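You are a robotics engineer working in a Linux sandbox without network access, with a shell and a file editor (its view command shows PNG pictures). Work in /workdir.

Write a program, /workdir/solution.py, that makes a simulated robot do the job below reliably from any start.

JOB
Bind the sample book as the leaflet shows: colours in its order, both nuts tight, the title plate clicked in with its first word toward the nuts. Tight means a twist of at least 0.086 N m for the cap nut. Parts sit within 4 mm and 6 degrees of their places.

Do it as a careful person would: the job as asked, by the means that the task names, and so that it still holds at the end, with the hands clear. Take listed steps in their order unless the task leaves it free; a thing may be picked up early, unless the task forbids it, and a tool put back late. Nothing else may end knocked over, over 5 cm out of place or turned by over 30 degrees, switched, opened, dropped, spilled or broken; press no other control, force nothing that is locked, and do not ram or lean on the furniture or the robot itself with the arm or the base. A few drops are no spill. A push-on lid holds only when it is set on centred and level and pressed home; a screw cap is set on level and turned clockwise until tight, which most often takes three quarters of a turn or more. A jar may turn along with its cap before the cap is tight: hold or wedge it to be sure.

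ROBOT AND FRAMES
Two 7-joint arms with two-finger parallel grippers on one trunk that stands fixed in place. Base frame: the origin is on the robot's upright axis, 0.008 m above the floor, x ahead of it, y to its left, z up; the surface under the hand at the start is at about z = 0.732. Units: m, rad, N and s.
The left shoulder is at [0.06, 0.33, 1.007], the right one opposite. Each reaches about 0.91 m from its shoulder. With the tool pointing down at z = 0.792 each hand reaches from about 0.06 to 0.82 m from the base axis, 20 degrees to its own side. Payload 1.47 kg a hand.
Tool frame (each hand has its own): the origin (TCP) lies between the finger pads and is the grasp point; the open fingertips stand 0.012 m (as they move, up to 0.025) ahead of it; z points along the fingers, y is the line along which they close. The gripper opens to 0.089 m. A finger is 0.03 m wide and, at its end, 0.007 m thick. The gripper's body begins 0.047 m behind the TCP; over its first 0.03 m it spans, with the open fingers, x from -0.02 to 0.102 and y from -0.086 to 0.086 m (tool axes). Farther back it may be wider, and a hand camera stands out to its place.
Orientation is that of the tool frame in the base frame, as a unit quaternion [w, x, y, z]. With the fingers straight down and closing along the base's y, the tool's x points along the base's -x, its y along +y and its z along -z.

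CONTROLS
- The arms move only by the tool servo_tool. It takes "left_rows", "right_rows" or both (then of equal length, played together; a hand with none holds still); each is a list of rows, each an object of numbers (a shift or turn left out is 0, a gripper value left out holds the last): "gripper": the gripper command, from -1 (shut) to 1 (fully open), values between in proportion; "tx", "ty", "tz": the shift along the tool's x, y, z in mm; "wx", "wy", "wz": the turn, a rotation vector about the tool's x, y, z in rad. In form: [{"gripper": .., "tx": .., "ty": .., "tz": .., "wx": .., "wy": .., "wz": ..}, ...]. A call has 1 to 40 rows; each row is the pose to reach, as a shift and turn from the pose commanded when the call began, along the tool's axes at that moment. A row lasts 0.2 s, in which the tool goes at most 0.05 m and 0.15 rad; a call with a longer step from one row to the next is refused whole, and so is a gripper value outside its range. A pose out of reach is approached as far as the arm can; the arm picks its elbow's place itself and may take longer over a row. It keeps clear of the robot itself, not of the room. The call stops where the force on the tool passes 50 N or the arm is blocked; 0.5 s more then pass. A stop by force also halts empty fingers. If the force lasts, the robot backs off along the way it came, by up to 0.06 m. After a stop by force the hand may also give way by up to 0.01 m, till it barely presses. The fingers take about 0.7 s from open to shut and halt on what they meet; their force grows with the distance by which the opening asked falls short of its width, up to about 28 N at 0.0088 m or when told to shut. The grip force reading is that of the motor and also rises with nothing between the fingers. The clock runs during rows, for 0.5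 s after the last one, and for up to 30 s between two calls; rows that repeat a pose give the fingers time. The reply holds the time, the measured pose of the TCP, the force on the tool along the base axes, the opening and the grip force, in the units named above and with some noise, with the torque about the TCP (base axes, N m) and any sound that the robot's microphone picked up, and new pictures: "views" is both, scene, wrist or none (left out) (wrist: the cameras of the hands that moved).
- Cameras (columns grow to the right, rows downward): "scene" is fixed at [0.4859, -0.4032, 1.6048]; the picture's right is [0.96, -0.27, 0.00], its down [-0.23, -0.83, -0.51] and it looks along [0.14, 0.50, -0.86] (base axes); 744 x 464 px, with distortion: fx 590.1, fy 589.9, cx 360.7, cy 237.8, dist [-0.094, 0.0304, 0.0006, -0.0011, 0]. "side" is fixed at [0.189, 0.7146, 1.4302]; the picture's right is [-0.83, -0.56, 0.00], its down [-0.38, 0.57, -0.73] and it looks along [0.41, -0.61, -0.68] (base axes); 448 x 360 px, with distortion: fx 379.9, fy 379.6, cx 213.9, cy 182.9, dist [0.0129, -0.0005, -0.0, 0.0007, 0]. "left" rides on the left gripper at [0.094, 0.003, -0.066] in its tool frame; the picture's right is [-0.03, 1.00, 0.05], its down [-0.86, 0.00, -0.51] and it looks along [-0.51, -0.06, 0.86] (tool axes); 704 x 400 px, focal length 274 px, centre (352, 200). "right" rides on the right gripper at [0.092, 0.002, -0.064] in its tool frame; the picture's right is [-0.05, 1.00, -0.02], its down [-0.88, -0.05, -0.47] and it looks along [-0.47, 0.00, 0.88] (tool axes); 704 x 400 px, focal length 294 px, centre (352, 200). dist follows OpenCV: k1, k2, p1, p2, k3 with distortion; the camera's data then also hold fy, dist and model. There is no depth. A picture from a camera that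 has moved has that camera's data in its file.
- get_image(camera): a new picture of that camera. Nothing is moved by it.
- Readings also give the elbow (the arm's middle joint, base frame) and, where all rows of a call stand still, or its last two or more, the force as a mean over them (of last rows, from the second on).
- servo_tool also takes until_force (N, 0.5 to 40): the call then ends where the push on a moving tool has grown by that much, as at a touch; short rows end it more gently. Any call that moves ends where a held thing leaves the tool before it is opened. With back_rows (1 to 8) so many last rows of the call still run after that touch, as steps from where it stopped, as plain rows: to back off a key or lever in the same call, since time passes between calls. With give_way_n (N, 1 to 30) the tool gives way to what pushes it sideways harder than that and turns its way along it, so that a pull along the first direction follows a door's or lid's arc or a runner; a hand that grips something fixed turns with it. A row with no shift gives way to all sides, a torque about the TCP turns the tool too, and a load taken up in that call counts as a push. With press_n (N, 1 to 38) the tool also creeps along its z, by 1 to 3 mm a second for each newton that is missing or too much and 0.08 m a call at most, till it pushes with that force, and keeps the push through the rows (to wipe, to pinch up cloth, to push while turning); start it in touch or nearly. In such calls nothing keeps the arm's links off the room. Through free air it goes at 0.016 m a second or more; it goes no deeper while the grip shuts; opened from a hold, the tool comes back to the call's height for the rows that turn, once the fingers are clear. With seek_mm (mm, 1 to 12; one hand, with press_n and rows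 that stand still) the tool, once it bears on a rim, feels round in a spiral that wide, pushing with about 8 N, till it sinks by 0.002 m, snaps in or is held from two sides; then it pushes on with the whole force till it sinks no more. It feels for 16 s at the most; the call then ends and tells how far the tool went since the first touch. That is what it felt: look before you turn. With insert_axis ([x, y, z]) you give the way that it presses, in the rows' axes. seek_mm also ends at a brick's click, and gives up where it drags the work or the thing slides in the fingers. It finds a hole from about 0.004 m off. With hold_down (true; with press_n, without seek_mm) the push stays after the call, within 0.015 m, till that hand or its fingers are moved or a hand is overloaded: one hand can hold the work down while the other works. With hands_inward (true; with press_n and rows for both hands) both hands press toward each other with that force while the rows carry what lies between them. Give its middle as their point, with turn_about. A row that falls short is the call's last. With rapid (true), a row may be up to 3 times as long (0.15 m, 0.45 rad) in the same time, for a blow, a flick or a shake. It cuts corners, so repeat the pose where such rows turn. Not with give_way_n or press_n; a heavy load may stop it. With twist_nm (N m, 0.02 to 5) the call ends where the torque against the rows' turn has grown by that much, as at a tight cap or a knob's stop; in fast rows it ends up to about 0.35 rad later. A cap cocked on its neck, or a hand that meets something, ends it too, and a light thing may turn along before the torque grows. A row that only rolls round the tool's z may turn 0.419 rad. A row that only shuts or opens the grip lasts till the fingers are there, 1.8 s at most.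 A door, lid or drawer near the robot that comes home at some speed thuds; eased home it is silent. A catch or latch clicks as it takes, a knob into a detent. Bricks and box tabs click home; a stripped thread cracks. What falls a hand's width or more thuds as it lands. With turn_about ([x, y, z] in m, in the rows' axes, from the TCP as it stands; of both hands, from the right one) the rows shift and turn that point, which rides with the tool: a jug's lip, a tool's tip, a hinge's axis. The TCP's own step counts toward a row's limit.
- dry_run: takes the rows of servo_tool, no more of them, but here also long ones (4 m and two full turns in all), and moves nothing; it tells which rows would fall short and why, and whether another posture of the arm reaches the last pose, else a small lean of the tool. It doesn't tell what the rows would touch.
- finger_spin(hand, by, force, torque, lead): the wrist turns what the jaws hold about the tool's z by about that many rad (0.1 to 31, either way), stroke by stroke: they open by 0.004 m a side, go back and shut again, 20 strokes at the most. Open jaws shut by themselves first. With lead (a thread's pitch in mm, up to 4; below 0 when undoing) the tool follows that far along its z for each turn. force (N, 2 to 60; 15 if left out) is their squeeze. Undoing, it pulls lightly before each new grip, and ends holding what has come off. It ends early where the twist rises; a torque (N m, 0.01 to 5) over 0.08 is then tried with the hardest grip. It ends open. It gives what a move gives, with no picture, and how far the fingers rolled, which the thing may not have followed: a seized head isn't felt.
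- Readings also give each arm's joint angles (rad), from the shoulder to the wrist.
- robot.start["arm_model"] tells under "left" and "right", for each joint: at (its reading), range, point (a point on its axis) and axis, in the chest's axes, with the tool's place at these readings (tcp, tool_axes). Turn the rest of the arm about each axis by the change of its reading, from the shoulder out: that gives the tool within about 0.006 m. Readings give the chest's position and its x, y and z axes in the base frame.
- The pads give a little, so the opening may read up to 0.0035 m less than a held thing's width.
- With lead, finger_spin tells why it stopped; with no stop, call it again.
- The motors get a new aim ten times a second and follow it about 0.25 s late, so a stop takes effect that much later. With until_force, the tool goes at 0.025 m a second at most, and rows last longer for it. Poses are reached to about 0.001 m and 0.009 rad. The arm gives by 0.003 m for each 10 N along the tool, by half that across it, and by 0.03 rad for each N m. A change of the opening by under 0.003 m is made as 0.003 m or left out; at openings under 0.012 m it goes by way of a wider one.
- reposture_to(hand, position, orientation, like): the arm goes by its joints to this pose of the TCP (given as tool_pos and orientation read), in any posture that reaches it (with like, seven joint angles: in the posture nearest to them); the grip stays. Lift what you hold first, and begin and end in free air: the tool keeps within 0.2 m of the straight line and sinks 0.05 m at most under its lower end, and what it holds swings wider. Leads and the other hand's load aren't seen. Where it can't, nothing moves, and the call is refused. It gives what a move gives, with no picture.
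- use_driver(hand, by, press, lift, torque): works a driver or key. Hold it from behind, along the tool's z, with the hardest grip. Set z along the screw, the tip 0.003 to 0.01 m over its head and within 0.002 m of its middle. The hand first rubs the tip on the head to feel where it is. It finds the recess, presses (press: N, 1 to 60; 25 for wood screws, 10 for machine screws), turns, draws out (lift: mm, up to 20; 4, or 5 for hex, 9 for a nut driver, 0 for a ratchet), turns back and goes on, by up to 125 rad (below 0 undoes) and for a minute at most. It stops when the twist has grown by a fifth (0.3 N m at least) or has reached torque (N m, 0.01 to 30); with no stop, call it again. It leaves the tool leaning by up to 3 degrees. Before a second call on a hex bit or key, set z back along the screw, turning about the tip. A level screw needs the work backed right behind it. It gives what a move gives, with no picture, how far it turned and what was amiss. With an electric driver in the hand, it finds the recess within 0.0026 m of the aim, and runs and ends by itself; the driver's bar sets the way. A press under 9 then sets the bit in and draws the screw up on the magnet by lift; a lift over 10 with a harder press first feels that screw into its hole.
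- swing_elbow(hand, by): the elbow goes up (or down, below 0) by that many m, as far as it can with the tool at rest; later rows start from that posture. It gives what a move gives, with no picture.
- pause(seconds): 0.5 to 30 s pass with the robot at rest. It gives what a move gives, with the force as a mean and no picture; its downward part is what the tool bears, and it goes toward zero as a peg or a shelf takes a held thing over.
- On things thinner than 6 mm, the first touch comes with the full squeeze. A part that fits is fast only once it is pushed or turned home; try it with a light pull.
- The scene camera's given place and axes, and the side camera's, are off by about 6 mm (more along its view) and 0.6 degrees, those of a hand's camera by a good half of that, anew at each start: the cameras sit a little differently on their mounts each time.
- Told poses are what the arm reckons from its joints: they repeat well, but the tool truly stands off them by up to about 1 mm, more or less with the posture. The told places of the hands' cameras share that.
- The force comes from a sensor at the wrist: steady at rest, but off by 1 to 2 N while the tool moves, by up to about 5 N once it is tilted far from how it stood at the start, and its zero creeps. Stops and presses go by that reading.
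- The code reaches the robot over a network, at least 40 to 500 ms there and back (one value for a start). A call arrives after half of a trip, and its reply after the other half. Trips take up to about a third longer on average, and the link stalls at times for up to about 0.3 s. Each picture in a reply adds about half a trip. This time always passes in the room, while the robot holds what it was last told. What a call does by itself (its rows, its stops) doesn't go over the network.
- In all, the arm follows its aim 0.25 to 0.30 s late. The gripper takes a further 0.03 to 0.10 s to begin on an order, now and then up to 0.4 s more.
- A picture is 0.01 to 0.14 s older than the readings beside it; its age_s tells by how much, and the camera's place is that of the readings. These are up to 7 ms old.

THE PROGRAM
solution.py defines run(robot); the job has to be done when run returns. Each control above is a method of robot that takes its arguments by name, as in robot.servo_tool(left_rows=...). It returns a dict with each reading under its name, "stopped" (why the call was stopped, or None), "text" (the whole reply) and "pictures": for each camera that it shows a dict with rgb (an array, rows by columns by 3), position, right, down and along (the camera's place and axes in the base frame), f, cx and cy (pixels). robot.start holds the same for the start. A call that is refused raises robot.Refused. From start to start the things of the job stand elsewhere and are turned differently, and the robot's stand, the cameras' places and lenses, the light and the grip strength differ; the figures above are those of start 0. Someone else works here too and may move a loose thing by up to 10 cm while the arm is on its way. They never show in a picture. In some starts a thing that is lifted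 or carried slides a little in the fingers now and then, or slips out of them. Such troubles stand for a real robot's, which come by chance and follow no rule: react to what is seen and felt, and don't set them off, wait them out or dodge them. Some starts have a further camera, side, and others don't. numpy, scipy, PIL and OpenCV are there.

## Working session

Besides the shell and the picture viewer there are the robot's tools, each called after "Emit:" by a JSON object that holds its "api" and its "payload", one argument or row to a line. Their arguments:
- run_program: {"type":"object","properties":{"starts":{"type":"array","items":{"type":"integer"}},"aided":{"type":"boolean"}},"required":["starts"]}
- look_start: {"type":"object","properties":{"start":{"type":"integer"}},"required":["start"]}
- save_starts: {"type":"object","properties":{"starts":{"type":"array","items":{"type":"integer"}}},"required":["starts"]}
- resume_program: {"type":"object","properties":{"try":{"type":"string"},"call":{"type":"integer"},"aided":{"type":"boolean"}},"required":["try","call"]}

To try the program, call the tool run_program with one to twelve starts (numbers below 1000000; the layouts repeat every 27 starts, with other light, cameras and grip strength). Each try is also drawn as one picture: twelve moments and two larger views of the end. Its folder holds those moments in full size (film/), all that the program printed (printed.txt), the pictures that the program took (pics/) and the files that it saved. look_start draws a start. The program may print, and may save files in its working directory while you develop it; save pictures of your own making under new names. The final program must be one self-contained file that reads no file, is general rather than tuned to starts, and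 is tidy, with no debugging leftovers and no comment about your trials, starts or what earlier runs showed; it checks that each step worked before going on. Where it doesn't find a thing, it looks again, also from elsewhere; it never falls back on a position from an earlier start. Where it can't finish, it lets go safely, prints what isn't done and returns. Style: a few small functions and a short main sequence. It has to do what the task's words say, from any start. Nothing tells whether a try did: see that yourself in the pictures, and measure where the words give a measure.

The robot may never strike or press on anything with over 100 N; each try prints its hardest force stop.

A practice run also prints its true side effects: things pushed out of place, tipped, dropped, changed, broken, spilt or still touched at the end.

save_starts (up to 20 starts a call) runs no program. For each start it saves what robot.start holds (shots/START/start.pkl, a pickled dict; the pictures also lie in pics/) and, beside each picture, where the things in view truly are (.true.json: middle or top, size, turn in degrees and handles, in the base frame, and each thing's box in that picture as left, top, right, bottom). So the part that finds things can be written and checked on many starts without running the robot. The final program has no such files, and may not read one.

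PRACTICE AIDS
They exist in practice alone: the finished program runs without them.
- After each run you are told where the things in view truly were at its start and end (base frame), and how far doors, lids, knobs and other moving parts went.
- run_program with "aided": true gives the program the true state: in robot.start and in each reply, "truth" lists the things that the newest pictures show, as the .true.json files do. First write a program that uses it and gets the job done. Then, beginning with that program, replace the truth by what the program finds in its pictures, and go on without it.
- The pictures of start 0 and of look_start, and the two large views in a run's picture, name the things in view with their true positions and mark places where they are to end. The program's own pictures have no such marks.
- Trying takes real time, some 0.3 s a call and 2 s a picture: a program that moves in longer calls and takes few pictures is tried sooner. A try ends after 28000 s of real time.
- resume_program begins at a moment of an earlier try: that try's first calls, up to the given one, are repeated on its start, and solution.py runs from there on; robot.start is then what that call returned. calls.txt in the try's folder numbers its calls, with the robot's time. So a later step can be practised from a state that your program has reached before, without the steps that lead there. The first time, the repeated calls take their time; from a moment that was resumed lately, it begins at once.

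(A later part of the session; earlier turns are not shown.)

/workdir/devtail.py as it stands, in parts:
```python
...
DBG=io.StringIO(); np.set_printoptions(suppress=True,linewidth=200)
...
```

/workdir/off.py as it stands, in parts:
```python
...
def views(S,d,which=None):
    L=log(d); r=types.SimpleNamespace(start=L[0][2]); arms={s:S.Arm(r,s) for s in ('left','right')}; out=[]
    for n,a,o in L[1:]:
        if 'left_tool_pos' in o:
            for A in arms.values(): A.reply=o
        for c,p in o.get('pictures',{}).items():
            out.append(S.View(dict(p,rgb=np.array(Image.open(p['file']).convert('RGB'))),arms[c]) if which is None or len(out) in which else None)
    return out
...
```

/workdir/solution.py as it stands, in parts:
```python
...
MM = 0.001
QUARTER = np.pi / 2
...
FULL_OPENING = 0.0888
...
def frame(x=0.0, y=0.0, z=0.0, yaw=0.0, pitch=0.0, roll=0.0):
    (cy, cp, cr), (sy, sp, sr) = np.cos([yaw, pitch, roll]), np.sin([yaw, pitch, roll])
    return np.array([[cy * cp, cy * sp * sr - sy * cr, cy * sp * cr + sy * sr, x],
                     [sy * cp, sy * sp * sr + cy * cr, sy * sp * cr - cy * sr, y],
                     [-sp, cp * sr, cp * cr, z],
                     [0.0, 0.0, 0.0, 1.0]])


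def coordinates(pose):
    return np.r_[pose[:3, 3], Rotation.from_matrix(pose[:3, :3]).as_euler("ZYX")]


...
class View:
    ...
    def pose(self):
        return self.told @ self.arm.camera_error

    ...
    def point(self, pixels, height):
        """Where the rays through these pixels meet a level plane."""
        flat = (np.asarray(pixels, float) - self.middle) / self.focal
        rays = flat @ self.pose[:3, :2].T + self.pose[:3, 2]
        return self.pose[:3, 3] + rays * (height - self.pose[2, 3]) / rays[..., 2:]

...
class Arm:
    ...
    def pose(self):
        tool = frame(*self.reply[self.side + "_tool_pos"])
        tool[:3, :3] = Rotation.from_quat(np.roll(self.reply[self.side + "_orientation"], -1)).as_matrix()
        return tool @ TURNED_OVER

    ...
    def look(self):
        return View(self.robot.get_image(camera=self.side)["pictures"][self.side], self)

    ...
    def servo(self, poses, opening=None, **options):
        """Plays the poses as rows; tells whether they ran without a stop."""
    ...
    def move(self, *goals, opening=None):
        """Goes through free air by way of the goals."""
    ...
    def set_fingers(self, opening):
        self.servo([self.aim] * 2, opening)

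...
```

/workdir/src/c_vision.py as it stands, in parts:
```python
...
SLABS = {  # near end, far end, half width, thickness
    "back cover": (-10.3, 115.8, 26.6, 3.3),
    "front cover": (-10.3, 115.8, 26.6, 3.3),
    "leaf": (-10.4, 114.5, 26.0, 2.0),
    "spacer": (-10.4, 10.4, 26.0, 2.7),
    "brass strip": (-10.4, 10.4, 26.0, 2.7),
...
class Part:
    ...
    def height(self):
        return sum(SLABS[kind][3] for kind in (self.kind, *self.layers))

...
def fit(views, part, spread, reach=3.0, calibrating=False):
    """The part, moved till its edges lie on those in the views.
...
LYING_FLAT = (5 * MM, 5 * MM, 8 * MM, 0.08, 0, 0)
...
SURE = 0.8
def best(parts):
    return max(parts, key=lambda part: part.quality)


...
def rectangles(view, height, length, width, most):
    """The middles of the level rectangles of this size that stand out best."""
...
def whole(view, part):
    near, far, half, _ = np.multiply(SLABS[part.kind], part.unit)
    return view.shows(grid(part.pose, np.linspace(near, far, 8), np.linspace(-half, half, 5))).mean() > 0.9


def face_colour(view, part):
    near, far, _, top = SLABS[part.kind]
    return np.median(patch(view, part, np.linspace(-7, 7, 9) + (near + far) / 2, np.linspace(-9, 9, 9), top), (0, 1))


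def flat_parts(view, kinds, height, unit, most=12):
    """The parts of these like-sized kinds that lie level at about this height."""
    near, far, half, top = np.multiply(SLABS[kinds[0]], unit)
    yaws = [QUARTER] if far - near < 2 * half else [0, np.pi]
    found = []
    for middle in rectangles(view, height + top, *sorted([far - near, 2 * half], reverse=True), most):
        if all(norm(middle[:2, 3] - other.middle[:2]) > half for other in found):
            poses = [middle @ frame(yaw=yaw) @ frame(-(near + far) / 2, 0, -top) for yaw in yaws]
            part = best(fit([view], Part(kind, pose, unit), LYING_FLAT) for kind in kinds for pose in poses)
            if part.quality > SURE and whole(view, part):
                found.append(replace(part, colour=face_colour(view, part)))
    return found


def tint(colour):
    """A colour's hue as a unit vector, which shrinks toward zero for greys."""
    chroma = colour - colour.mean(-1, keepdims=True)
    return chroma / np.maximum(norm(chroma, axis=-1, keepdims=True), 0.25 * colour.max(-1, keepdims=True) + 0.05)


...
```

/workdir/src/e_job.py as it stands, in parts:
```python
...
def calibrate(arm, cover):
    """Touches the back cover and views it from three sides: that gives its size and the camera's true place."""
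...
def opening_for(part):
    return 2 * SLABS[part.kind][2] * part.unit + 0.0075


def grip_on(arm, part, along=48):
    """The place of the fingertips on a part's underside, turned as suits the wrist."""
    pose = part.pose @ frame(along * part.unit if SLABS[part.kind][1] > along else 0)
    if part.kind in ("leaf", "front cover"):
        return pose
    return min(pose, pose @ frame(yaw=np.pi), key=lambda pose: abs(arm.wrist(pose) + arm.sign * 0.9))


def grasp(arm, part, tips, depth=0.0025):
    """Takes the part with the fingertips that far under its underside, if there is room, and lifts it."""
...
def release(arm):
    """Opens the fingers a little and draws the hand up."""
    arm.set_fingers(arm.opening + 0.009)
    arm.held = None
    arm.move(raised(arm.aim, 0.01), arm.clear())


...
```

```bash
cd /workdir && cat src/e_job.py; cat t1.py; cat devtail.py; cat off.py; cat calls.py
```

```text
# ---------------------------------------------------------------- finding things

@dataclass
class Bench:
    """The two arms, and what is known of the things in front of them."""
    left: Arm
    right: Arm
    unit: float = MM
    book: Part = None
    cloths: np.ndarray = None  # the leaves' colours in the leaflet's order


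def lookouts(arm):
    """The poses from which an arm's camera covers its side of the table, the likeliest first."""
    ys, z = ((0.4, 0.29, 0.18, 0.07, -0.04), 0.96) if arm.side == "left" else ((-0.27, -0.18, -0.09, 0.0), 0.92)
    return [[frame(x, y, z + higher, arm.sign * QUARTER) for y in ys]
            for x, higher in ((0.6, 0.0), (0.5, 0.0), (0.56, 0.04))]


def rest(arm):
    arm.move(arm.clear(), frame(0.55, 0.3 * arm.sign, 0.92, arm.sign * QUARTER))


def sightings(bench, view, height):
    """The loose flat parts in a view, of the kinds that its arm handles."""
    if view.arm is bench.left:
        parts = flat_parts(view, ["leaf", "front cover"], height, bench.unit)
    else:
        parts = [replace(part, kind="brass strip") if brassy(part.colour) else part
                 for part in flat_parts(view, ["spacer"], height, bench.unit)]
    return [part for part in parts if norm((part.pose - bench.book.pose)[:2, 3]) > 0.008]


def survey(bench, arm, poses):
    """Looks from the poses and notes each loose part once."""
    parts = []
    for pose in poses:
        arm.move(arm.clear(), pose, opening=FULL_OPENING)
        parts += sightings(bench, arm.look(), arm.table + 0.01)
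    arm.loose = []
    for part in sorted(parts, key=lambda part: (part.kind != "brass strip", -part.quality)):
        if all(norm((part.middle - other.middle)[:2]) > 0.015 for other in arm.loose):
            arm.loose.append(part)
    print('survey', arm.side, [(p.kind[:2], round(p.quality, 2)) for p in arm.loose], file=DBG)


def take_stock(bench, arm, kinds):
    for poses in lookouts(arm):
        survey(bench, arm, poses)
        if sorted(part.kind for part in arm.loose) == sorted(kinds):
            return
    raise Trouble(f"not all parts on the {arm.side} are to be seen")


def read_leaflet(arm):
    """The leaves' colours in the order of the leaflet's steps."""
    for x, y in ((0.65, 0.08), (0.6, -0.02), (0.6, 0.2)):
        arm.reposture(frame(x, y, 1.06, pitch=-0.73), LOOKING_AHEAD)
        arm.set_fingers(0.0)
        view = arm.look()
        leaflet = find_leaflet(view, arm.table)
        print('leaflet', round(leaflet.quality, 2), file=DBG)
        if leaflet.quality > 0.65:
            arm.reposture(lookouts(arm)[0][0], ELBOW_UP)
            return leaflet_colours(view, leaflet)
    raise Trouble("the leaflet is not to be seen")


def match_colours(printed, parts):
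    """The real leaves' colours, put in the order of the printed ones."""
    cloths = np.array([part.colour for part in parts if part.kind == "leaf"])
    balanced = cloths / cloths.mean(0) * printed.mean(0)
    return cloths[linear_sum_assignment(((tint(printed)[:, None] - tint(balanced)) ** 2).sum(2))[1]]


def find_back_cover(arm):
    for poses in lookouts(arm):
        for pose in poses[2:]:
            arm.move(pose, opening=FULL_OPENING)
            for part in flat_parts(arm.look(), ["back cover", "front cover", "leaf"], arm.table, MM):
                if part.kind == "back cover":
                    return part
    raise Trouble("the back cover is not to be seen")


def calibrate(arm, cover):
    """Touches the back cover and views it from three sides: that gives its size and the camera's true place."""
    x, y = arm.shoulder - cover.middle[:2]
    above, views = frame(*cover.middle[:2], arm.table, np.arctan2(y, x)), []
    for turn, height in ((-1.4, 0.115), (0.0, 0.17), (1.4, 0.115)):
        arm.move(above @ frame(z=height, yaw=turn * arm.sign), opening=FULL_OPENING)
        views.append(arm.look())
    seen = flat_parts(views[1], ["back cover"], cover.pose[2, 3], cover.unit, most=4)
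    if not seen:
        raise Trouble("the back cover is not where it was")
    cover = min(seen, key=lambda part: norm(part.middle - cover.middle))
    touch = raised(grip_on(arm, cover, 65), arm.table - cover.pose[2, 3] + fingertip(0.0))
    arm.move(raised(touch, 0.085), opening=0.0)
    arm.move(raised(touch, 0.025))
    if arm.feel(raised(touch, -0.02), 2.0, step=0.0012) < 0.002:
        raise Trouble("no back cover is to be felt")
    arm.table = arm.pose[2, 3] - fingertip(0.0) - cover.height * cover.unit
    arm.move(arm.clear())
    middle = views[1].point(views[1].pixels(cover.middle), arm.table)
    cover.unit *= (views[1].pose[2, 3] - arm.table) / (views[1].pose[2, 3] - cover.pose[2, 3])
    cover.pose = frame(*(middle - cover.middle)) @ cover.pose
    for reach in (10, 5, 2):
        cover = fit(views, cover, (5 * MM, 5 * MM, 0, 0.05, 0, 0), reach, calibrating=True)
    print('calib', arm.side, round(arm.table, 4), np.round(coordinates(arm.camera_error) * 1000, 1), round(cover.unit * 1000, 4), round(cover.quality, 2), np.round(cover.middle, 4), file=DBG)
    if cover.quality < SURE:
        raise Trouble(f"the {arm.side} camera's views of the back cover disagree")
    return cover


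def find(bench, arm, kind, number=None):
    """Looks closely at a loose part: where it was last seen, and else all over the table."""
    def wanted(part):
        return part.kind == kind and (kind != "leaf" or norm(tint(bench.cloths) - tint(part.colour), axis=1).argmin() == number)

    for poses in [None] + lookouts(arm):
        if poses:
            survey(bench, arm, poses)
        for guess in sorted(filter(wanted, arm.loose), key=lambda part: part.middle[0]):
            arm.loose = [part for part in arm.loose if part is not guess]
            arm.move(arm.clear(), arm.clear(grip_on(arm, guess)), opening=opening_for(guess))
            for part in filter(wanted, sightings(bench, arm.look(), guess.pose[2, 3])):
                if norm((part.middle - guess.middle)[:2]) < 0.03:
                    print('found', kind, number, np.round(part.middle, 4), round(np.degrees(coordinates(part.pose)[3]), 1), round(part.quality, 2), file=DBG)
                    return part
    raise Trouble(f"no {kind} is to be seen")


# ---------------------------------------------------------------- handling

def opening_for(part):
    return 2 * SLABS[part.kind][2] * part.unit + 0.0075


def grip_on(arm, part, along=48):
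    """The place of the fingertips on a part's underside, turned as suits the wrist."""
    pose = part.pose @ frame(along * part.unit if SLABS[part.kind][1] > along else 0)
    if part.kind in ("leaf", "front cover"):
        return pose
    return min(pose, pose @ frame(yaw=np.pi), key=lambda pose: abs(arm.wrist(pose) + arm.sign * 0.9))


def grasp(arm, part, tips, depth=0.0025):
    """Takes the part with the fingertips that far under its underside, if there is room, and lifts it."""
    width, opening = 2 * SLABS[part.kind][2] * part.unit, opening_for(part)
    goal = raised(tips, max(-depth, arm.table + 0.5 * MM - tips[2, 3]) + fingertip(width))
    arm.move(arm.clear(goal), raised(goal, 0.02), raised(goal, 0.012), opening=opening)
    if not arm.servo(arm.way(arm.aim, goal, 0.003), until_force=4.0):
        if arm.pose[2, 3] - goal[2, 3] > 0.002:
            raise Trouble(f"the fingers met something beside the {part.kind}")
        arm.move(raised(arm.pose, fingertip(width) - fingertip(opening) + MM))
    arm.set_fingers(width - 0.002)
    arm.held = replace(part, pose=inv(arm.pose) @ part.pose)
    print('  grasp', np.round(coordinates(arm.held.pose) * 1000, 1), round(arm.opening - width, 4), arm.reply[arm.side + '_finger_force'], arm.reply[arm.side + '_force'], file=DBG)
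    x, _, z, yaw, _, _ = coordinates(arm.held.pose)
    arm.held.pose = frame(x, 0, z, QUARTER * round(yaw / QUARTER))
    if abs(arm.opening - width + 0.0015) > 0.004:
        raise Trouble(f"the fingers did not close on the {part.kind}")
    arm.move(raised(arm.aim, 0.01), arm.clear())


def release(arm):
    """Opens the fingers a little and draws the hand up."""
    arm.set_fingers(arm.opening + 0.009)
    arm.held = None
    arm.move(raised(arm.aim, 0.01), arm.clear())


def clutter(view, pose, xs, ys):
    """The share of a level patch that is hidden or shows edges."""
    points = grid(pose, np.arange(*xs, MM), np.arange(*ys, MM))
    return np.mean((np.abs(edge_field(view, points)) > 0.5) | ~view.shows(points))


def bring_back_cover(arm, cover):
    """Sets the back cover down on bare table where both hands work well, its posts to the right."""
    arm.move(frame(0.44, 0.0, 0.98, QUARTER), opening=FULL_OPENING)
    view = arm.look()
    places = [frame(x, y, arm.table, QUARTER) for x in (0.39, 0.37, 0.42, 0.45) for y in (-0.02, -0.05, 0.01)]
    place = min(places, key=lambda pose: round(clutter(view, pose, (-0.025, 0.13), (-0.045, 0.045)), 2))
    tips = grip_on(arm, cover)
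    arm.move(arm.clear(tips))
    cover = fit([arm.look()], cover, ON_THE_TABLE)
    if cover.quality < SURE:
        raise Trouble("the back cover is not where it was")
    grasp(arm, cover, grip_on(arm, cover))
    goal = place @ inv(arm.held.pose)
    arm.move(arm.clear(goal), raised(goal, 0.012))
    arm.feel(goal, 4.0)
    release(arm)
    return replace(cover, pose=place)


def drag(arm, place, shift):
    """Slides a board along x by pressing the shut fingers on it; tells how far it went."""
    touch = raised(place, fingertip(0.0))
    arm.move(arm.clear(), arm.clear(touch), opening=0.0)
    arm.move(raised(touch, 0.028))
    if not 0.003 < arm.feel(touch, 3.0) < 0.014:
        raise Trouble("the fingers did not come down on bare board")
    start = arm.pose
    arm.servo([start] * 4 + arm.way(start, frame(shift) @ start, 0.006), press_n=12.0)
    print('drag', shift, np.round(coordinates(inv(start) @ arm.pose) * 1000, 1), arm.reply[arm.side + '_force'], arm.reply['stopped'], file=DBG)
    arm.aim = arm.pose
    arm.servo([arm.aim] * 2, until_force=3.0)
    print('drag', np.round(coordinates(inv(start) @ arm.pose) * 1000, 1), arm.reply[arm.side + '_force'], arm.reply['stopped'], file=DBG)
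    went = arm.pose[0, 3] - start[0, 3]
    arm.servo(arm.way(arm.aim, frame(-0.003 * np.sign(shift), 0, 0.005) @ arm.aim, 0.002) + [raised(arm.aim, 0.04)] * 2)
    print('drag', np.round(coordinates(inv(arm.aim) @ arm.pose) * 1000, 1), arm.reply[arm.side + '_force'], arm.reply['stopped'], file=DBG)
    arm.aim = arm.pose
    arm.move(arm.clear())
    return went


def pull_board(arm):
    """Draws an arm's board nearer if parts on it lie out of reach."""
    middles = np.array([part.middle[:2] for part in arm.loose])
    x, y = (middles - arm.shoulder).T
    excess = np.max(x - np.sqrt(UPRIGHT_REACH ** 2 - y ** 2))
    if excess < 0.005:
        return
    spots = grid(frame(*middles.mean(0), arm.table), np.arange(-0.04, 0.01, MM), np.arange(-0.02, 0.02, MM)).reshape(-1, 3)
    footprint = grid(np.eye(4), np.linspace(-0.01, 0.01, 5), np.linspace(-0.015, 0.015, 7)).reshape(-1, 3)
    room = np.min([part.gap(spots[:, None] + footprint) for part in arm.loose], (0, 2))
    place = frame(*spots[room.argmax()], arm.sign * QUARTER)
    print('room', room.max(), file=DBG)
    went = drag(arm, place, -excess - 0.01)
    arm.pulls.append((frame(went) @ place, -went))
    arm.loose = [replace(part, pose=frame(went) @ part.pose) for part in arm.loose]


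def return_board(arm):
    while arm.pulls:
        drag(arm, *arm.pulls.pop())
    rest(arm)


def view_book(bench, arm):
    """Views the book's posts from both sides and notes where it lies."""
    book = replace(bench.book, pose=raised(bench.book.pose, arm.table - bench.book.pose[2, 3]))
    facing, views = book.pose @ frame(yaw=0 if arm is bench.left else np.pi), []
    for aside in (-0.075, 0.075):
        arm.move(arm.clear(), arm.clear(facing @ frame(0.04, aside * arm.sign)))
        views.append(arm.look())
    book = fit(views, book, ON_THE_TABLE, reach=4)
    print('  book', np.round(coordinates(book.pose)[:4] * 1000, 1), round(book.quality, 2), file=DBG)
    if book.quality < 0.7:
        raise Trouble("the book is not where it was")
    bench.book = book
    return views


def check_hold(arm, views):
    """Sees just how the part sits in the fingers; tells how far its holes have shifted."""
    part = fit([view.from_hand() for view in views], arm.held, (2 * MM, MM, MM, 0.01, 0.02, 0.01), reach=4)
    print('  held', np.round(coordinates(part.pose) * 1000, 1), round(part.quality, 2), file=DBG)
    if part.quality < 0.5:
        raise Trouble(f"the {part.kind} has slipped in the fingers")
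    arm.held = part


def thread(bench, arm, kind, number=None):
    """Fetches a part and lowers it over both posts onto the book."""
    part = find(bench, arm, kind, number)
    tips = grip_on(arm, part)
    if arm is bench.right:
        part.pose = tips @ frame(yaw=np.pi)
    grasp(arm, part, tips, depth=0.0035)
    check_hold(arm, view_book(bench, arm))
    book = bench.book
    goal = book.pose @ inv(arm.held.pose)
    arm.move(arm.clear(goal))
    arm.settle(raised(goal, POST_TOP * book.unit + 0.003))
    seat = raised(arm.aim, goal[2, 3] + book.height * book.unit + 0.003 - arm.pose[2, 3])
    arm.feel(raised(arm.aim, -0.010), 4.0, 0.0015)
    check_hold(arm, [arm.look()])
    short = arm.feel(seat, 4.0, 0.004)
    print('  thread', kind, round(short, 4), arm.reply[arm.side + '_force'], arm.reply['stopped'], arm.reply['time_s'], file=DBG)
    if short > 0.004:
        raise Trouble(f"the {kind} did not go over the posts")
    release(arm)
    arm.look()
    book.layers += (kind,)
    rest(arm)

def run(robot):
    left, right = Arm(robot, "left"), Arm(robot, "right")
    bench = Bench(left, right)
    right.reposture(frame(0.58, -0.3, 0.97, -QUARTER), ELBOW_UP)
    printed = read_leaflet(left)
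    bench.book = bring_back_cover(left, calibrate(left, find_back_cover(left)))
    bench.unit, right.table = bench.book.unit, left.table
    take_stock(bench, left, ["leaf"] * LEAF_COUNT + ["front cover"])
    bench.cloths = match_colours(printed, left.loose)
    pull_board(left)
    rest(left)
    calibrate(right, bench.book)
    take_stock(bench, right, ["spacer"] * LEAF_COUNT + ["brass strip"])
    pull_board(right)
    rest(right)
    for number in range(LEAF_COUNT):
        thread(bench, left, "leaf", number)
        thread(bench, right, "spacer")
    thread(bench, left, "front cover")
    thread(bench, right, "brass strip")
    return_board(left); return_board(right)

import pickle, traceback, io
DBG=io.StringIO(); np.set_printoptions(suppress=True,linewidth=200)
def rep(a,t=''): print(t,np.round(coordinates(a.pose)*1000,1).tolist(),a.reply[a.side+'_force'],a.reply[a.side+'_wrist_torque'][2],a.opening,a.reply[a.side+'_finger_force'],(a.reply['stopped'] or '')[:170],file=DBG)
class Rec:
    def __init__(s,r): s._r=r; s.start=r.start; s.Refused=r.Refused; s.log=[('start',{},s.slim(r.start))]
    def slim(s,o): return {k:({c:{a:b for a,b in p.items() if a!='rgb'} for c,p in v.items()} if k=='pictures' else v) for k,v in o.items()}
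    def __getattr__(s,n):
        def f(**k):
            try: o=getattr(s._r,n)(**k)
            except s._r.Refused as e: s.log.append((n,k,{'refused':str(e)})); raise
            s.log.append((n,k,s.slim(o))); return o
        return f
_run=run
def run(robot):
    r=Rec(robot)
    try: _run(r)
    except Exception as e: print(repr(e)[:200],[(f.name,f.lineno) for f in traceback.extract_tb(e.__traceback__)][1:])
    finally: open('dbg.txt','w').write(DBG.getvalue()); pickle.dump(r.log,open('log.pkl','wb'))
# offline helpers
import glob, pickle, types, numpy as np, cv2, sys, time
from PIL import Image
import util
from util import save, grid as tile, truth
def module(*extra):
    src=''.join(open(f).read() for f in sorted(glob.glob('/workdir/src/*.py'))+list(extra))
    open('/tmp/sol.py','w').write(src); sys.path.insert(0,'/tmp'); import sol; return sol
def folder(run,start): return glob.glob(f'/workdir/runs/{run:03d}_start{start}')[0] if run is not None else sorted(glob.glob(f'/workdir/runs/*_start{start}'))[-1]
def log(d):
    L=pickle.load(open(d+'/log.pkl','rb'))
    files=sorted([f for f in glob.glob(d+'/pics/*.png') if int(f.split('/')[-1].split('_')[0])>0],key=lambda f:int(f.split('/')[-1].split('_')[0])); k=0
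    for n,a,o in L[1:]:
        for c,p in o.get('pictures',{}).items():
            assert c in files[k]; p['file']=files[k]; k+=1
    return L
def views(S,d,which=None):
    L=log(d); r=types.SimpleNamespace(start=L[0][2]); arms={s:S.Arm(r,s) for s in ('left','right')}; out=[]
    for n,a,o in L[1:]:
        if 'left_tool_pos' in o:
            for A in arms.values(): A.reply=o
        for c,p in o.get('pictures',{}).items():
            out.append(S.View(dict(p,rgb=np.array(Image.open(p['file']).convert('RGB'))),arms[c]) if which is None or len(out) in which else None)
    return out
def img(v): return (v.rgb*255).astype(np.uint8)
SURV=[(8,0),(8,1)]+[(9,s) for s in (2,8,10,12,14,17,24,25)]
def facts(s):
    b=[t for t in truth(s%27) if t['name']=='back cover'][0]; return b['foot_top_z'][0],b['size'][0]/0.127
def over(S,v,parts,k=1.0,im=None,text=True):
    im=cv2.resize(img(v),None,fx=k,fy=k,interpolation=cv2.INTER_CUBIC) if im is None else im
    for p in parts:
        P=S.visible_edges(v,p)[0]
        if not len(P): continue
        u=(S.projected(v,p,P)[0]+0.5)*k-0.5
        for q in np.round(u).astype(int): cv2.circle(im,tuple(q.tolist()),1 if k>1.5 else 0,(0,255,255) if p.quality>0.5 else (255,0,255),-1)
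        if text: cv2.putText(im,'%s %.2f'%(p.kind[:2],p.quality),tuple((u.mean(0)-[25,0]).astype(int).tolist()),0,0.45,(255,0,0),1)
    return im
def zoom(S,v,parts,size=390,pad=10,text=''):
    U=[S.projected(v,p,P)[0] for p in parts for P in [S.visible_edges(v,p)[0]] if len(P)]
    if not U: return np.zeros((size,size,3),np.uint8)
    u=np.vstack(U); lo=u.min(0)-pad; hi=u.max(0)+pad; s=size/(hi-lo).max(); lo=(lo+hi)/2-size/s/2
    im=cv2.warpAffine(img(v),np.array([[s,0,-lo[0]*s],[0,s,-lo[1]*s]]),(size,size),flags=cv2.INTER_CUBIC)
    for k,u in enumerate(U):
        for q in np.round((u-lo)*s).astype(int): cv2.circle(im,tuple(q.tolist()),1,[(0,255,255),(255,0,255)][k%2],-1)
    cv2.putText(im,text+' '+' '.join('%.2f'%p.quality for p in parts),(3,14),0,0.5,(255,0,0),1)
    return im
class End(BaseException): pass
def replay(d,src=None,hook=None):
    """runs the run's own program (or src) on its log; returns module, list of (caller, call no, views, guess, result)"""
    import importlib.util, io
    L=log(d); spec=importlib.util.spec_from_file_location('rp',src or d+'/solution.py'); S=importlib.util.module_from_spec(spec); sys.modules['rp']=S; spec.loader.exec_module(S)
    class R:
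        start=L[0][2]; i=0
        class Refused(Exception): pass
        def __getattr__(s,n):
            def f(**k):
                s.i+=1
                if s.i>=len(L) or L[s.i][0]!=n: print('replay ends at',s.i,'of',len(L)); raise End
                o=L[s.i][2]
                if 'refused' in o: raise s.Refused(o['refused'])
                return dict(o,pictures={c:dict(p,rgb=np.array(Image.open(p['file']).convert('RGB'))) for c,p in o.get('pictures',{}).items()})
            return f
    r=R(); F=[]; fit=S.fit; look=S.Arm.look; S.V={}
    def fit2(views,part,*a,**k):
        o=fit(views,part,*a,**k); f=sys._getframe(1); names=[]
        while f and len(names)<5: names.append(f.f_code.co_name); f=f.f_back
        F.append((' '.join(names),r.i,views,S.replace(part),S.replace(o))); return o
    def look2(a): v=look(a); S.V[r.i]=v; return v
    S.fit=fit2; S.Arm.look=look2; S.DBG=io.StringIO()
    if hook: hook(S)
    try: getattr(S,'_run',S.run)(r)
    except End: pass
    except S.Trouble as e: print('trouble',e)
    S.fit=fit
    return S,F
import sys,pickle,glob,numpy as np
d=sorted(glob.glob(f'/workdir/runs/*_start{sys.argv[1]}'))[-1] if sys.argv[1].isdigit() else sys.argv[1]
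L=pickle.load(open(d+'/log.pkl','rb')); a=int(sys.argv[2]); b=int(sys.argv[3]) if len(sys.argv)>3 else None
for i,(n,k,o) in list(enumerate(L))[a:b]:
    h=k.get('hand') or k.get('camera') or ('left' if 'left_rows' in k else 'right')
    if 'refused' in o: print(i,n,o); continue
    if h+'_tool_pos' not in o: print(i,n,h); continue
    tail=o['text'].split('chest axes')[1].split('\n',1)[1:] if 'chest axes' in o['text'] else ''
    print(i,n[:5],h[0],o['time_s'],len(k.get(h+'_rows',[])),{a:b for a,b in k.items() if 'rows' not in a and a not in('hand','like','orientation','position')} or '',o[h+'_tool_pos'],o[h+'_force'],o[h+'_width'],o[h+'_finger_force'],(o['stopped'] or '')[:60],' '.join(tail).replace('\n',' ')[:int(sys.argv[4]) if len(sys.argv)>4 else 0])
```

View /workdir/start0/pics/000_scene.png

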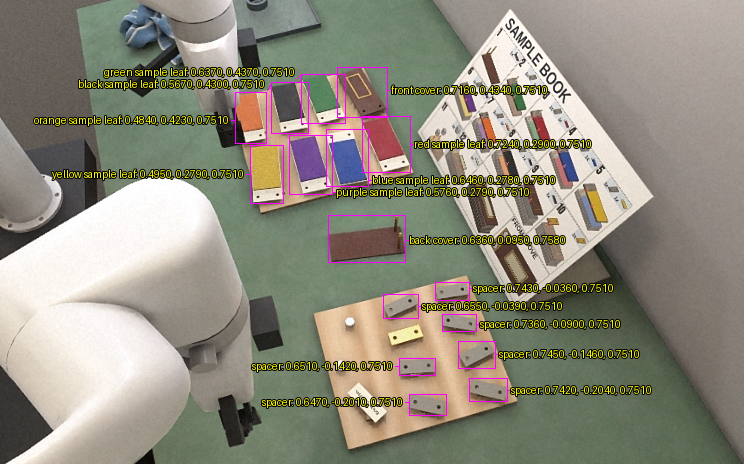

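```bash
cd /workdir && ls runs; cat util.py; cat t2.py; cat runs/012_start1/dbg.txt; ls runs/012_start1 runs/012_start1/film
```

```text
003_start0
004_start0
005_start0
006_start0
007_start11
007_start17
007_start25
008_start0
008_start1
009_start10
009_start12
009_start14
009_start17
009_start2
009_start24
009_start25
009_start8
010_start1
011_start1
012_start1
013_start1
013_start10
013_start24
import pickle, json, numpy as np, cv2
from PIL import Image
def load(s): return pickle.load(open(f'/workdir/shots/{s}/start.pkl','rb'))
def truth(s):
    out={}
    for c in ['scene','left','right','side']:
        try: t=json.load(open(f'/workdir/shots/{s}/pics/000_{c}.true.json'))
        except FileNotFoundError: continue
        for th in t['things']:
            out[(th['name'],tuple(th.get('centre',th.get('top'))))]=th
    return list(out.values())
def save(name,img,s=1,interp=cv2.INTER_CUBIC):
    if s!=1: img=cv2.resize(img,None,fx=s,fy=s,interpolation=interp)
    Image.fromarray(np.clip(img,0,255).astype(np.uint8)).save('/workdir/v/'+name+'.png')
def grid(imgs,n):
    h=max(i.shape[0] for i in imgs); w=max(i.shape[1] for i in imgs)
    rows=(len(imgs)+n-1)//n
    out=np.zeros((rows*h,n*w,3),np.uint8)
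    for k,i in enumerate(imgs):
        if i.ndim==2: i=np.dstack([i]*3)
        out[k//n*h:k//n*h+i.shape[0],k%n*w:k%n*w+i.shape[1]]=i
    return out
from scipy.spatial.transform import Rotation as Rot
def camR(p):
    R=np.array([p['right'],p['down'],p['along']]).T; u,_,v=np.linalg.svd(R); return u@v
def proj(p,P,c=np.zeros(8)):
    R=camR(p); q=(P-p['position']-R@c[:3])@(R@Rot.from_rotvec(c[3:6]).as_matrix())
    uv=q[...,:2]/q[...,2:]
    if len(c)>6: uv=uv*(1+c[6]+c[7]*(uv**2).sum(-1,keepdims=True))
    return uv*p['f']+[p['cx']-0.5,p['cy']-0.5]
def rect(p,centre,yaw,L,W,res,c=np.zeros(8)):
    a=np.arange(-L/2,L/2+1e-9,res); b=np.arange(W/2,-W/2-1e-9,-res); A,B=np.meshgrid(a,b)
    P=np.stack([centre[0]+A*np.cos(yaw)-B*np.sin(yaw),centre[1]+A*np.sin(yaw)+B*np.cos(yaw),np.full_like(A,centre[2])],-1)
    uv=proj(p,P,c).astype('f')
    return cv2.remap(p['rgb'],uv[...,0],uv[...,1],cv2.INTER_CUBIC),P
def quatR(q): return Rot.from_quat([q[1],q[2],q[3],q[0]]).as_matrix()
def plane(p,o,ex,ey,xr,yr,res,c,tick=5,gain=1):
    a=np.arange(xr[0],xr[1],res); b=np.arange(yr[1],yr[0],-res); A,B=np.meshgrid(a,b)
    P=np.array(o)+(A[...,None]*np.array(ex)+B[...,None]*np.array(ey))/1000
    uv=proj(p,P,c).astype('f'); im=cv2.remap(np.clip(p['rgb']*float(gain),0,255).astype(np.uint8),uv[...,0],uv[...,1],cv2.INTER_CUBIC)
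    for x in range(int(np.ceil(xr[0]/tick))*tick,int(xr[1]),tick):
        for y in range(int(np.ceil(yr[0]/tick))*tick,int(yr[1]),tick):
            cv2.circle(im,(round((x-xr[0])/res),round((yr[1]-y)/res)),1,(0,255,255),-1)
        if x%(2*tick)==0: cv2.putText(im,str(x),(round((x-xr[0])/res)-8,12),0,0.45,(255,0,255),1)
    for y in range(int(np.ceil(yr[0]/tick))*tick,int(yr[1]),tick):
        if y%(2*tick)==0: cv2.putText(im,str(y),(0,round((yr[1]-y)/res)+4),0,0.45,(255,0,255),1)
    return im
def ax(deg): y=np.radians(deg); return np.array([np.cos(y),np.sin(y),0]),np.array([-np.sin(y),np.cos(y),0])
def run(robot):
    left, right = Arm(robot, "left"), Arm(robot, "right")
    bench = Bench(left, right)
    right.reposture(frame(0.58, -0.3, 0.97, -QUARTER), ELBOW_UP)
    printed = read_leaflet(left)
    c0=find_back_cover(left)
    bench.book = bring_back_cover(left, calibrate(left, c0))
    bench.unit, right.table = bench.book.unit, left.table
    if abs(c0.middle[1]-0.079)<0.02:
        take_stock(bench, left, ["leaf"] * LEAF_COUNT + ["front cover"])
        bench.cloths = match_colours(printed, left.loose)
        pull_board(left)
    rest(left)
    calibrate(right, bench.book)
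    if abs(c0.middle[1]-0.079)>0.02:
        for x,y in ([(0.495,-0.218),(0.573,-0.092),(0.551,-0.182)] if c0.middle[1]>0.1 else [(0.549,-0.115)]):
            for yaw in (-1.0,-2.6,-4.2):
                for dx in (0.06,0.015):
                    right.move(frame(x,y,right.table+0.06,yaw)@frame(dx),opening=0.05); right.look()
                print(right.reply['right_elbow'],right.reply['right_joint angles'],file=DBG)
        return
    take_stock(bench, right, ["spacer"] * LEAF_COUNT + ["brass strip"])
    pull_board(right)
    rest(right)
    for number in range(LEAF_COUNT):
        thread(bench, left, "leaf", number)
        thread(bench, right, "spacer")
    thread(bench, left, "front cover")
    thread(bench, right, "brass strip")
    return_board(left); return_board(right)
leaflet 0.86
calib left 0.7415 [-1.3 -2.6 -2.6 -0.9 -3.  -5.6] 1.0104 0.87 [0.5803 0.0789 0.7415]
  grasp [-49.2  -0.  -22.4  -0.4   1.9  -0.7] -0.0014 0.6 [-0.3, -0.2, 0.7]
survey left [('le', 0.98), ('le', 0.98), ('le', 0.98), ('le', 0.98), ('le', 0.98), ('le', 0.97), ('le', 0.96)]
survey left [('le', 0.99), ('le', 0.98), ('le', 0.97), ('le', 0.97), ('le', 0.96), ('le', 0.96), ('le', 0.96), ('fr', 0.92)]
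room 0.013477117084624166
drag -0.032623460592156255 [  0.4  27.8  -0.2  -1.4  -1.4 -15.5] [1.6, -0.7, 12.7] None
drag [  0.4  27.8  -0.2  -1.4  -1.4 -15.5] [1.7, -0.6, 12.6] None
drag [ 0.   4.5 -9.   1.4 -0.  14.1] [0.1, -0.4, 0.0] None
calib right 0.7415 [-0.1 -2.5  3.1 -1.2 -2.1 -8.8] 1.0107 0.88 [0.3888 0.0327 0.7415]
survey right [('br', 0.98), ('sp', 0.97), ('sp', 0.96), ('sp', 0.96), ('sp', 0.95), ('sp', 0.95), ('sp', 0.95), ('sp', 0.92)]
room 0.005832210368351784
drag -0.08629342390892046 [ -1.8 -81.1  -0.1   0.    4.2  15.6] [2.6, 1.2, 10.9] None
drag [ -1.8 -81.1  -0.1   0.    4.2  15.6] [2.7, 1.1, 10.7] None
drag [  1.7  -4.2  -9.6  -1.4  -2.8 -14.1] [-0.1, -0.3, 0.2] None
found leaf 0 [0.6541 0.2539 0.7579] 74.2 0.97
  grasp [-48.8   0.5 -20.   -4.1   0.    0. ] -0.0001 17.6 [0.0, 0.0, 0.2]
  book [ 389.5  -20.2  741.5 1572.6] 0.88
  held [-49.1  -0.1 -18.8  -3.7  26.    0.3] 0.87
   settle [ 0.4  0.7 -0.1 -5.9 -4.8  1.1]
   settle [ 0.1  0.1 -0.1 -0.2 -6.2  2.5]
  held [-49.3   0.1 -18.7  -4.6  24.8   0.4] 0.78
  thread leaf 0.0011 [0.2, -0.2, 0.7] None 185.6
found spacer None [ 0.5985 -0.2001  0.758 ] 72.6 0.93
  grasp [-4.0000e-01  4.0000e-01 -1.9200e+01  3.1385e+03  1.2000e+00 -1.6000e+00] -0.0001 18.7 [0.2, -0.2, 0.0]
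  book [ 389.   -20.5  741.5 1576.8] 0.87
  held [ 2.0000e-01  2.0000e-01 -1.9400e+01  3.1416e+03  8.7000e+00 -4.0000e-01] 0.71
   settle [-0.9  0.3  0.6 -1.   0.2  2.4]
   settle [-0.1  0.7 -0.7 -5.3 -1.2  1. ]
   settle [-0.1  0.6  0.2 -1.  -1.2  1. ]
   settle [-0.4 -0.6  0.2 -1.1 -2.6 -0.5]
  held [ 2.0000e-01  0.0000e+00 -1.9300e+01  3.1408e+03  1.0100e+01 -1.4000e+00] 0.7
  thread spacer 0.0011 [-0.1, 0.1, 0.2] None 219.4
found leaf 1 [0.5216 0.4451 0.7583] 59.8 0.95
  grasp [-48.4   0.3 -19.8  -3.9  -1.7  -1. ] -0.0001 17.6 [-0.1, -0.2, -0.3]
  book [ 389.9  -20.2  741.5 1574.2] 0.88
  held [-48.3   0.3 -19.7  -1.8  -7.4   3.7] 0.93
   settle [ 0.3  0.9  0.5 -3.4  0.3  0.6]
   settle [ 0.   0.7  0.  -3.4 -1.1  2. ]
   settle [ 0.2 -0.1 -0.3  5.1 -2.5  3.4]
   settle [-0.1 -0.3 -0.2  2.3 -3.9  2. ]
  held [-47.9   0.1 -19.7  -7.7 -10.6   2.6] 0.79
  thread leaf 0.001 [0.2, -0.5, -0.8] None 252.7
found spacer None [ 0.6134 -0.1459  0.7581] 78.9 0.93
  grasp [-3.0000e-01  6.0000e-01 -1.9000e+01  3.1416e+03  1.3000e+00 -1.5000e+00] -0.0001 16.8 [0.1, -0.2, 0.6]
  book [ 389.9  -20.2  741.5 1580.4] 0.86
  held [-2.0000e-01  2.0000e-01 -1.9100e+01 -3.1397e+03  9.9000e+00  2.3000e+00] 0.69
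runs/012_start1:
calls.txt
dbg.txt
film
film.png
log.pkl
pics
printed.txt
solution.py

runs/012_start1/film:
00_0s.png
01_18s.png
02_36s.png
03_59s.png
04_78s.png
05_98s.png
06_118s.png
07_140s.png
08_167s.png
09_208s.png
10_245s.png
11_273s.png
```

```bash
cd /workdir && cat runs/012_start1/printed.txt; python calls.py runs/012_start1 -14; echo; cat runs/013_start1/printed.txt; cat runs/013_start1/dbg.txt; cat runs/013_start24/dbg.txt; cat runs/013_start10/printed.txt
```

```text
Trouble('the spacer has slipped in the fingers') [('run', 818), ('thread', 784), ('check_hold', 773)]
146 servo l 253.9 2  [0.3895, 0.0283, 0.7706] [0.2, -0.3, -0.5] 0.0616 0.2  
147 servo l 255.5 5  [0.3898, 0.0287, 0.8565] [-0.2, -0.6, -0.9] 0.0616 0.1  
148 get_image left
149 servo l 258.6 12  [0.5508, 0.3004, 0.9192] [0.0, -0.2, -0.7] 0.0616 0.1  
150 servo r 260.9 8  [0.6153, -0.1484, 0.8556] [0.1, -0.4, 0.0] 0.0616 0.0  
151 get_image right
152 servo r 263.4 6  [0.6126, -0.1462, 0.7895] [0.0, -0.4, 0.2] 0.0616 0.1  
153 servo r 265.1 5 {'until_force': 4.0} [0.613, -0.146, 0.7776] [0.1, -0.4, 0.3] 0.0616 0.0  
154 servo r 266.8 2  [0.6128, -0.1461, 0.7771] [0.1, -0.2, 0.6] 0.0524 16.8  
155 servo r 268.4 5  [0.6133, -0.1463, 0.8559] [0.2, -0.3, 0.2] 0.0524 16.5  
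156 servo r 270.6 8  [0.4642, -0.0609, 0.8565] [0.1, -0.2, 0.1] 0.0524 17.0  
157 get_image right
158 servo r 272.8 7  [0.3144, -0.0617, 0.856] [0.0, -0.2, 0.3] 0.0524 16.7  
159 get_image right

Trouble('the book is not where it was') [('run', 832), ('thread', 790), ('view_book', 769)]
leaflet 0.86
calib left 0.7415 [-1.2 -2.5 -2.6 -1.3 -3.3 -4.9] 1.0101 0.88 [0.5803 0.0789 0.7415]
  grasp [-49.1  -0.3 -22.1  -1.4   0.7   1.9] -0.0013 1.2 [-0.1, -0.2, 0.3]
survey left [('le', 0.98), ('le', 0.98), ('le', 0.98), ('le', 0.98), ('le', 0.97), ('le', 0.97), ('le', 0.96)]
survey left [('le', 0.99), ('le', 0.98), ('le', 0.98), ('le', 0.97), ('le', 0.97), ('le', 0.96), ('le', 0.95), ('fr', 0.92)]
room 0.013240233840021823
drag -0.0329135772294623 [  0.   26.   -0.1   0.   -0.  -19.8] [5.7, -0.2, 10.7] None
drag [  0.   26.   -0.1   0.   -0.  -19.8] [5.6, -0.1, 10.8] None
drag [ 0.3  6.1 -9.9  0.   1.4 18.4] [0.0, -0.1, -0.5] None
calib right 0.7414 [-0.6 -2.1  2.   0.7  0.5 -6.7] 1.0163 0.88 [0.3991 0.0319 0.7414]
survey right [('br', 0.97), ('sp', 0.96), ('sp', 0.96), ('sp', 0.96), ('sp', 0.96), ('sp', 0.95), ('sp', 0.94), ('sp', 0.92)]
room 0.005604198765649885
drag -0.0867028357717272 [ -0.4 -80.1  -0.   -2.8  -0.   19.8] [4.2, -0.2, 11.3] None
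drag [ -0.4 -80.1  -0.   -2.8  -0.   19.8] [3.7, -0.3, 11.7] None
drag [  0.2  -5.9 -11.4   2.7   2.9 -19.8] [-0.4, -0.5, 0.2] None
found leaf 0 [0.6572 0.2546 0.758 ] 75.4 0.97
  grasp [-47.1  -0.6 -18.8   3.1  -1.6  -1.2] -0.0001 17.6 [0.3, 0.0, -0.2]
  book [ 391.   -20.5  741.5 1592.4] 0.19
leaflet 0.87
calib left 0.7498 [ 1.9  0.9 -6.7 -2.6 -2.2  4.7] 1.0231 0.88 [0.5761 0.1365 0.7498]
  grasp [-49.4  -0.2 -23.1   5.   -2.8  -3.5] -0.0028 1.3 [-0.1, -0.2, 0.8]
calib right 0.7503 [-2.4  2.6 -1.  -1.1 -3.   7.4] 1.0401 0.87 [0.3892 0.0341 0.7503]
[0.17, -0.3211, 1.2831] [-0.035, 0.206, 0.257, 2.292, -0.091, 0.653, -1.859]
[0.154, -0.314, 1.289] [0.086, 0.148, 0.157, 2.365, -0.044, 0.627, -0.271]
[0.1589, -0.3029, 1.286] [0.255, 0.176, 0.03, 2.328, -0.012, 0.635, 1.347]
[0.2591, -0.311, 1.2279] [-0.03, 0.578, 0.506, 1.799, -0.361, 0.857, -1.499]
[0.2329, -0.279, 1.244] [0.216, 0.475, 0.239, 1.892, -0.162, 0.791, 0.002]
[0.225, -0.242, 1.2381] [0.504, 0.504, -0.045, 1.831, 0.026, 0.806, 1.501]
[0.2229, -0.3371, 1.256] [-0.197, 0.417, 0.49, 2.032, -0.29, 0.756, -1.676]
[0.2032, -0.312, 1.267] [0.028, 0.333, 0.267, 2.112, -0.133, 0.714, -0.166]
[0.2032, -0.2841, 1.264] [0.305, 0.354, 0.021, 2.065, -0.019, 0.726, 1.389]
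Trouble('the back cover is not to be seen') [('run', 812), ('find_back_cover', 600)]
```

```bash
cd /workdir && python - <<'E'
import re
p='src/c_vision.py'; s=open(p).read()
old=s[s.index('def flat_parts'):s.index('def tint')]
new='''def flat_parts(view, kinds, height, unit, most=12, layers=()):
    """The parts of these like-sized kinds that lie level at about this height."""
    near, far, half, _ = np.multiply(SLABS[kinds[0]], unit)
    top = unit * sum(SLABS[kind][3] for kind in (kinds[0], *layers))
    yaws = [QUARTER] if far - near < 2 * half else [0, np.pi]
    found = []
    for middle in rectangles(view, height + top, *sorted([far - near, 2 * half], reverse=True), most):
        if all(norm(middle[:2, 3] - other.middle[:2]) > half for other in found):
            poses = [middle @ frame(yaw=yaw) @ frame(-(near + far) / 2, 0, -top) for yaw in yaws]
            part = best(fit([view], Part(kind, pose, unit, layers=layers), LYING_FLAT) for kind in kinds for pose in poses)
            if part.quality > SURE and whole(view, part):
                found.append(replace(part, colour=face_colour(view, part)))
    return found


'''
s=s.replace(old,new); open(p,'w').write(s)
p='src/e_job.py'; s=open(p).read()
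s=s.replace('''    for turn, height in ((-1.4, 0.115), (0.0, 0.17), (1.4, 0.115)):
        arm.move(above @ frame(z=height, yaw=turn * arm.sign), opening=FULL_OPENING)
        views.append(arm.look())
    seen = flat_parts(views[1], ["back cover"], cover.pose[2, 3], cover.unit, most=4)''','''    for turn, aside, height in ((-1.4, 0, 0.1), (0, -0.08, 0.115), (0, 0, 0.19), (0, 0.08, 0.115), (1.4, 0, 0.1)):
        arm.move(above @ frame(0, aside, height, turn * arm.sign), opening=FULL_OPENING)
        views.append(arm.look())
    seen = flat_parts(views[2], ["back cover"], cover.pose[2, 3], cover.unit, most=4)''')
s=s.replace("views[1].point(views[1].pixels","views[2].point(views[2].pixels").replace("(views[1].pose[2, 3] - arm.table) / (views[1].pose[2, 3]","(views[2].pose[2, 3] - arm.table) / (views[2].pose[2, 3]")
s=s.replace("def grasp(arm, part, tips, depth=0.0025):","def grasp(arm, part, tips, depth=0.0025, squeeze=0.002):")
s=s.replace("arm.set_fingers(width - 0.002)","arm.set_fingers(width - squeeze)")
s=s.replace("if abs(arm.opening - width + 0.0015) > 0.004:","if not -squeeze - MM < arm.opening - width < 0.0025:")
s=s.replace("grasp(arm, cover, grip_on(arm, cover))","grasp(arm, cover, grip_on(arm, cover), squeeze=0.006)")
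s=s.replace('''    arm.servo([arm.aim] * 2, until_force=3.0)
    print('drag', np.round(coordinates(inv(start) @ arm.pose) * 1000, 1), arm.reply[arm.side + '_force'], arm.reply['stopped'], file=DBG)
''','')
s=s.replace("def release(arm):\n    \"\"\"Opens the fingers a little and draws the hand up.\"\"\"\n    arm.set_fingers(arm.opening + 0.009)","def release(arm):\n    \"\"\"Opens the fingers a little and draws the hand up.\"\"\"\n    arm.set_fingers(opening_for(arm.held) + 0.0015)")
open(p,'w').write(s)
s=open('t1.py').read()
s=s.replace("    calibrate(right, bench.book)\n","    bench.book = calibrate(right, bench.book)\n")
open('t1.py','w').write(s)
E
cat src/*.py t1.py devtail.py > solution.py; python -c "import solution"
```

```text
(no output)
```

Emit:
{"api": "run_program", "payload": {
  "starts": [1,24]
}}

```text
start 1: the program ran to its end; ended at 206 s after 119 calls; force stops 0; side effects: book spacer is still touched; book spine board was pushed out of place; picture: runs/014_start1/film.png
truly, at the start (base frame, m): back cover middle [0.58, 0.079, 0.767], turned 142.0 degrees; green sample leaf middle [0.684, 0.254, 0.761], turned 75.0 degrees; spacer middle [0.701, -0.055, 0.76], turned -81.0 degrees; red sample leaf middle [0.548, 0.443, 0.761], turned 61.0 degrees; spacer middle [0.699, -0.103, 0.76], turned -100.0 degrees; blue sample leaf middle [0.708, 0.418, 0.761], turned -93.0 degrees; spacer middle [0.696, -0.147, 0.76], turned -101.0 degrees; yellow sample leaf middle [0.603, 0.263, 0.761], turned -112.0 degrees; spacer middle [0.681, -0.202, 0.76], turned -107.0 degrees; purple sample leaf middle [0.625, 0.429, 0.761], turned 70.0 degrees; spacer middle [0.785, -0.061, 0.76], turned -96.0 degrees; orange sample leaf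 middle [0.781, 0.409, 0.761], turned -98.0 degrees; spacer middle [0.781, -0.106, 0.76], turned -65.0 degrees; black sample leaf middle [0.53, 0.273, 0.761], turned 62.0 degrees; spacer middle [0.771, -0.156, 0.76], turned 95.0 degrees; front cover middle [0.766, 0.248, 0.761], turned -106.0 degrees
truly, at the end (base frame, m): back cover middle [0.391, 0.035, 0.767], turned 90.0 degrees; green sample leaf middle [0.391, 0.034, 0.747], turned 90.0 degrees; spacer middle [0.619, -0.055, 0.76], turned -81.0 degrees; red sample leaf middle [0.522, 0.443, 0.761], turned 61.0 degrees; spacer middle [0.616, -0.102, 0.76], turned -100.0 degrees; blue sample leaf middle [0.682, 0.418, 0.761], turned -93.0 degrees; spacer middle [0.613, -0.147, 0.76], turned -101.0 degrees; yellow sample leaf middle [0.578, 0.263, 0.761], turned -112.0 degrees; spacer middle [0.391, -0.018, 0.794], turned -90.0 degrees; purple sample leaf middle [0.6, 0.429, 0.761], turned 70.0 degrees; spacer middle [0.703, -0.061, 0.76], turned -96.0 degrees; orange sample leaf middle [0.755, 0.41, 0.761], turned -98.0 degrees; spacer middle [0.699, -0.106, 0.76], turned -65.0 degrees; black sample leaf middle [0.505, 0.272, 0.761], turned 62.0 degrees; spacer middle [0.689, -0.155, 0.76], turned 95.0 degrees; front cover middle [0.741, 0.248, 0.761], turned -106.0 degrees
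Trouble('the spacer did not go over the posts') [('run', 823), ('thread', 800)]

start 24: the program ran to its end; ended at 85 s after 54 calls; force stops 0; side effects: none; picture: runs/014_start24/film.png
truly, at the start (base frame, m): back cover middle [0.576, 0.136, 0.777], turned 155.0 degrees; green sample leaf middle [0.579, 0.452, 0.77], turned 71.0 degrees; spacer middle [0.631, -0.046, 0.767], turned -118.0 degrees; red sample leaf middle [0.716, 0.281, 0.77], turned 92.0 degrees; spacer middle [0.632, -0.1, 0.767], turned 98.0 degrees; blue sample leaf middle [0.476, 0.315, 0.77], turned 78.0 degrees; spacer middle [0.635, -0.158, 0.767], turned -105.0 degrees; yellow sample leaf middle [0.639, 0.296, 0.77], turned -97.0 degrees; spacer middle [0.635, -0.21, 0.767], turned 72.0 degrees; purple sample leaf middle [0.563, 0.306, 0.77], turned 80.0 degrees; spacer middle [0.714, -0.052, 0.767], turned 70.0 degrees; orange sample leaf middle [0.504, 0.464, 0.77], turned 62.0 degrees; spacer middle [0.721, -0.1, 0.767], turned -113.0 degrees; black sample leaf middle [0.737, 0.434, 0.77], turned -95.0 degrees; spacer middle [0.719, -0.156, 0.767], turned 68.0 degrees; front cover middle [0.66, 0.442, 0.77], turned 81.0 degrees
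truly, at the end (base frame, m): back cover middle [0.576, 0.134, 0.777], turned 155.0 degrees; green sample leaf middle [0.579, 0.452, 0.77], turned 71.0 degrees; spacer middle [0.631, -0.046, 0.767], turned -118.0 degrees; red sample leaf middle [0.716, 0.281, 0.77], turned 92.0 degrees; spacer middle [0.632, -0.1, 0.767], turned 98.0 degrees; blue sample leaf middle [0.476, 0.315, 0.77], turned 78.0 degrees; spacer middle [0.635, -0.158, 0.767], turned -105.0 degrees; yellow sample leaf middle [0.639, 0.296, 0.77], turned -97.0 degrees; spacer middle [0.635, -0.21, 0.767], turned 72.0 degrees; purple sample leaf middle [0.563, 0.306, 0.77], turned 80.0 degrees; spacer middle [0.714, -0.052, 0.767], turned 70.0 degrees; orange sample leaf middle [0.504, 0.464, 0.77], turned 62.0 degrees; spacer middle [0.721, -0.1, 0.767], turned -113.0 degrees; black sample leaf middle [0.737, 0.434, 0.77], turned -95.0 degrees; spacer middle [0.719, -0.156, 0.767], turned 68.0 degrees; front cover middle [0.66, 0.442, 0.77], turned 81.0 degrees
Trouble('the back cover is not where it was') [('run', 817), ('calibrate', 613)]
```

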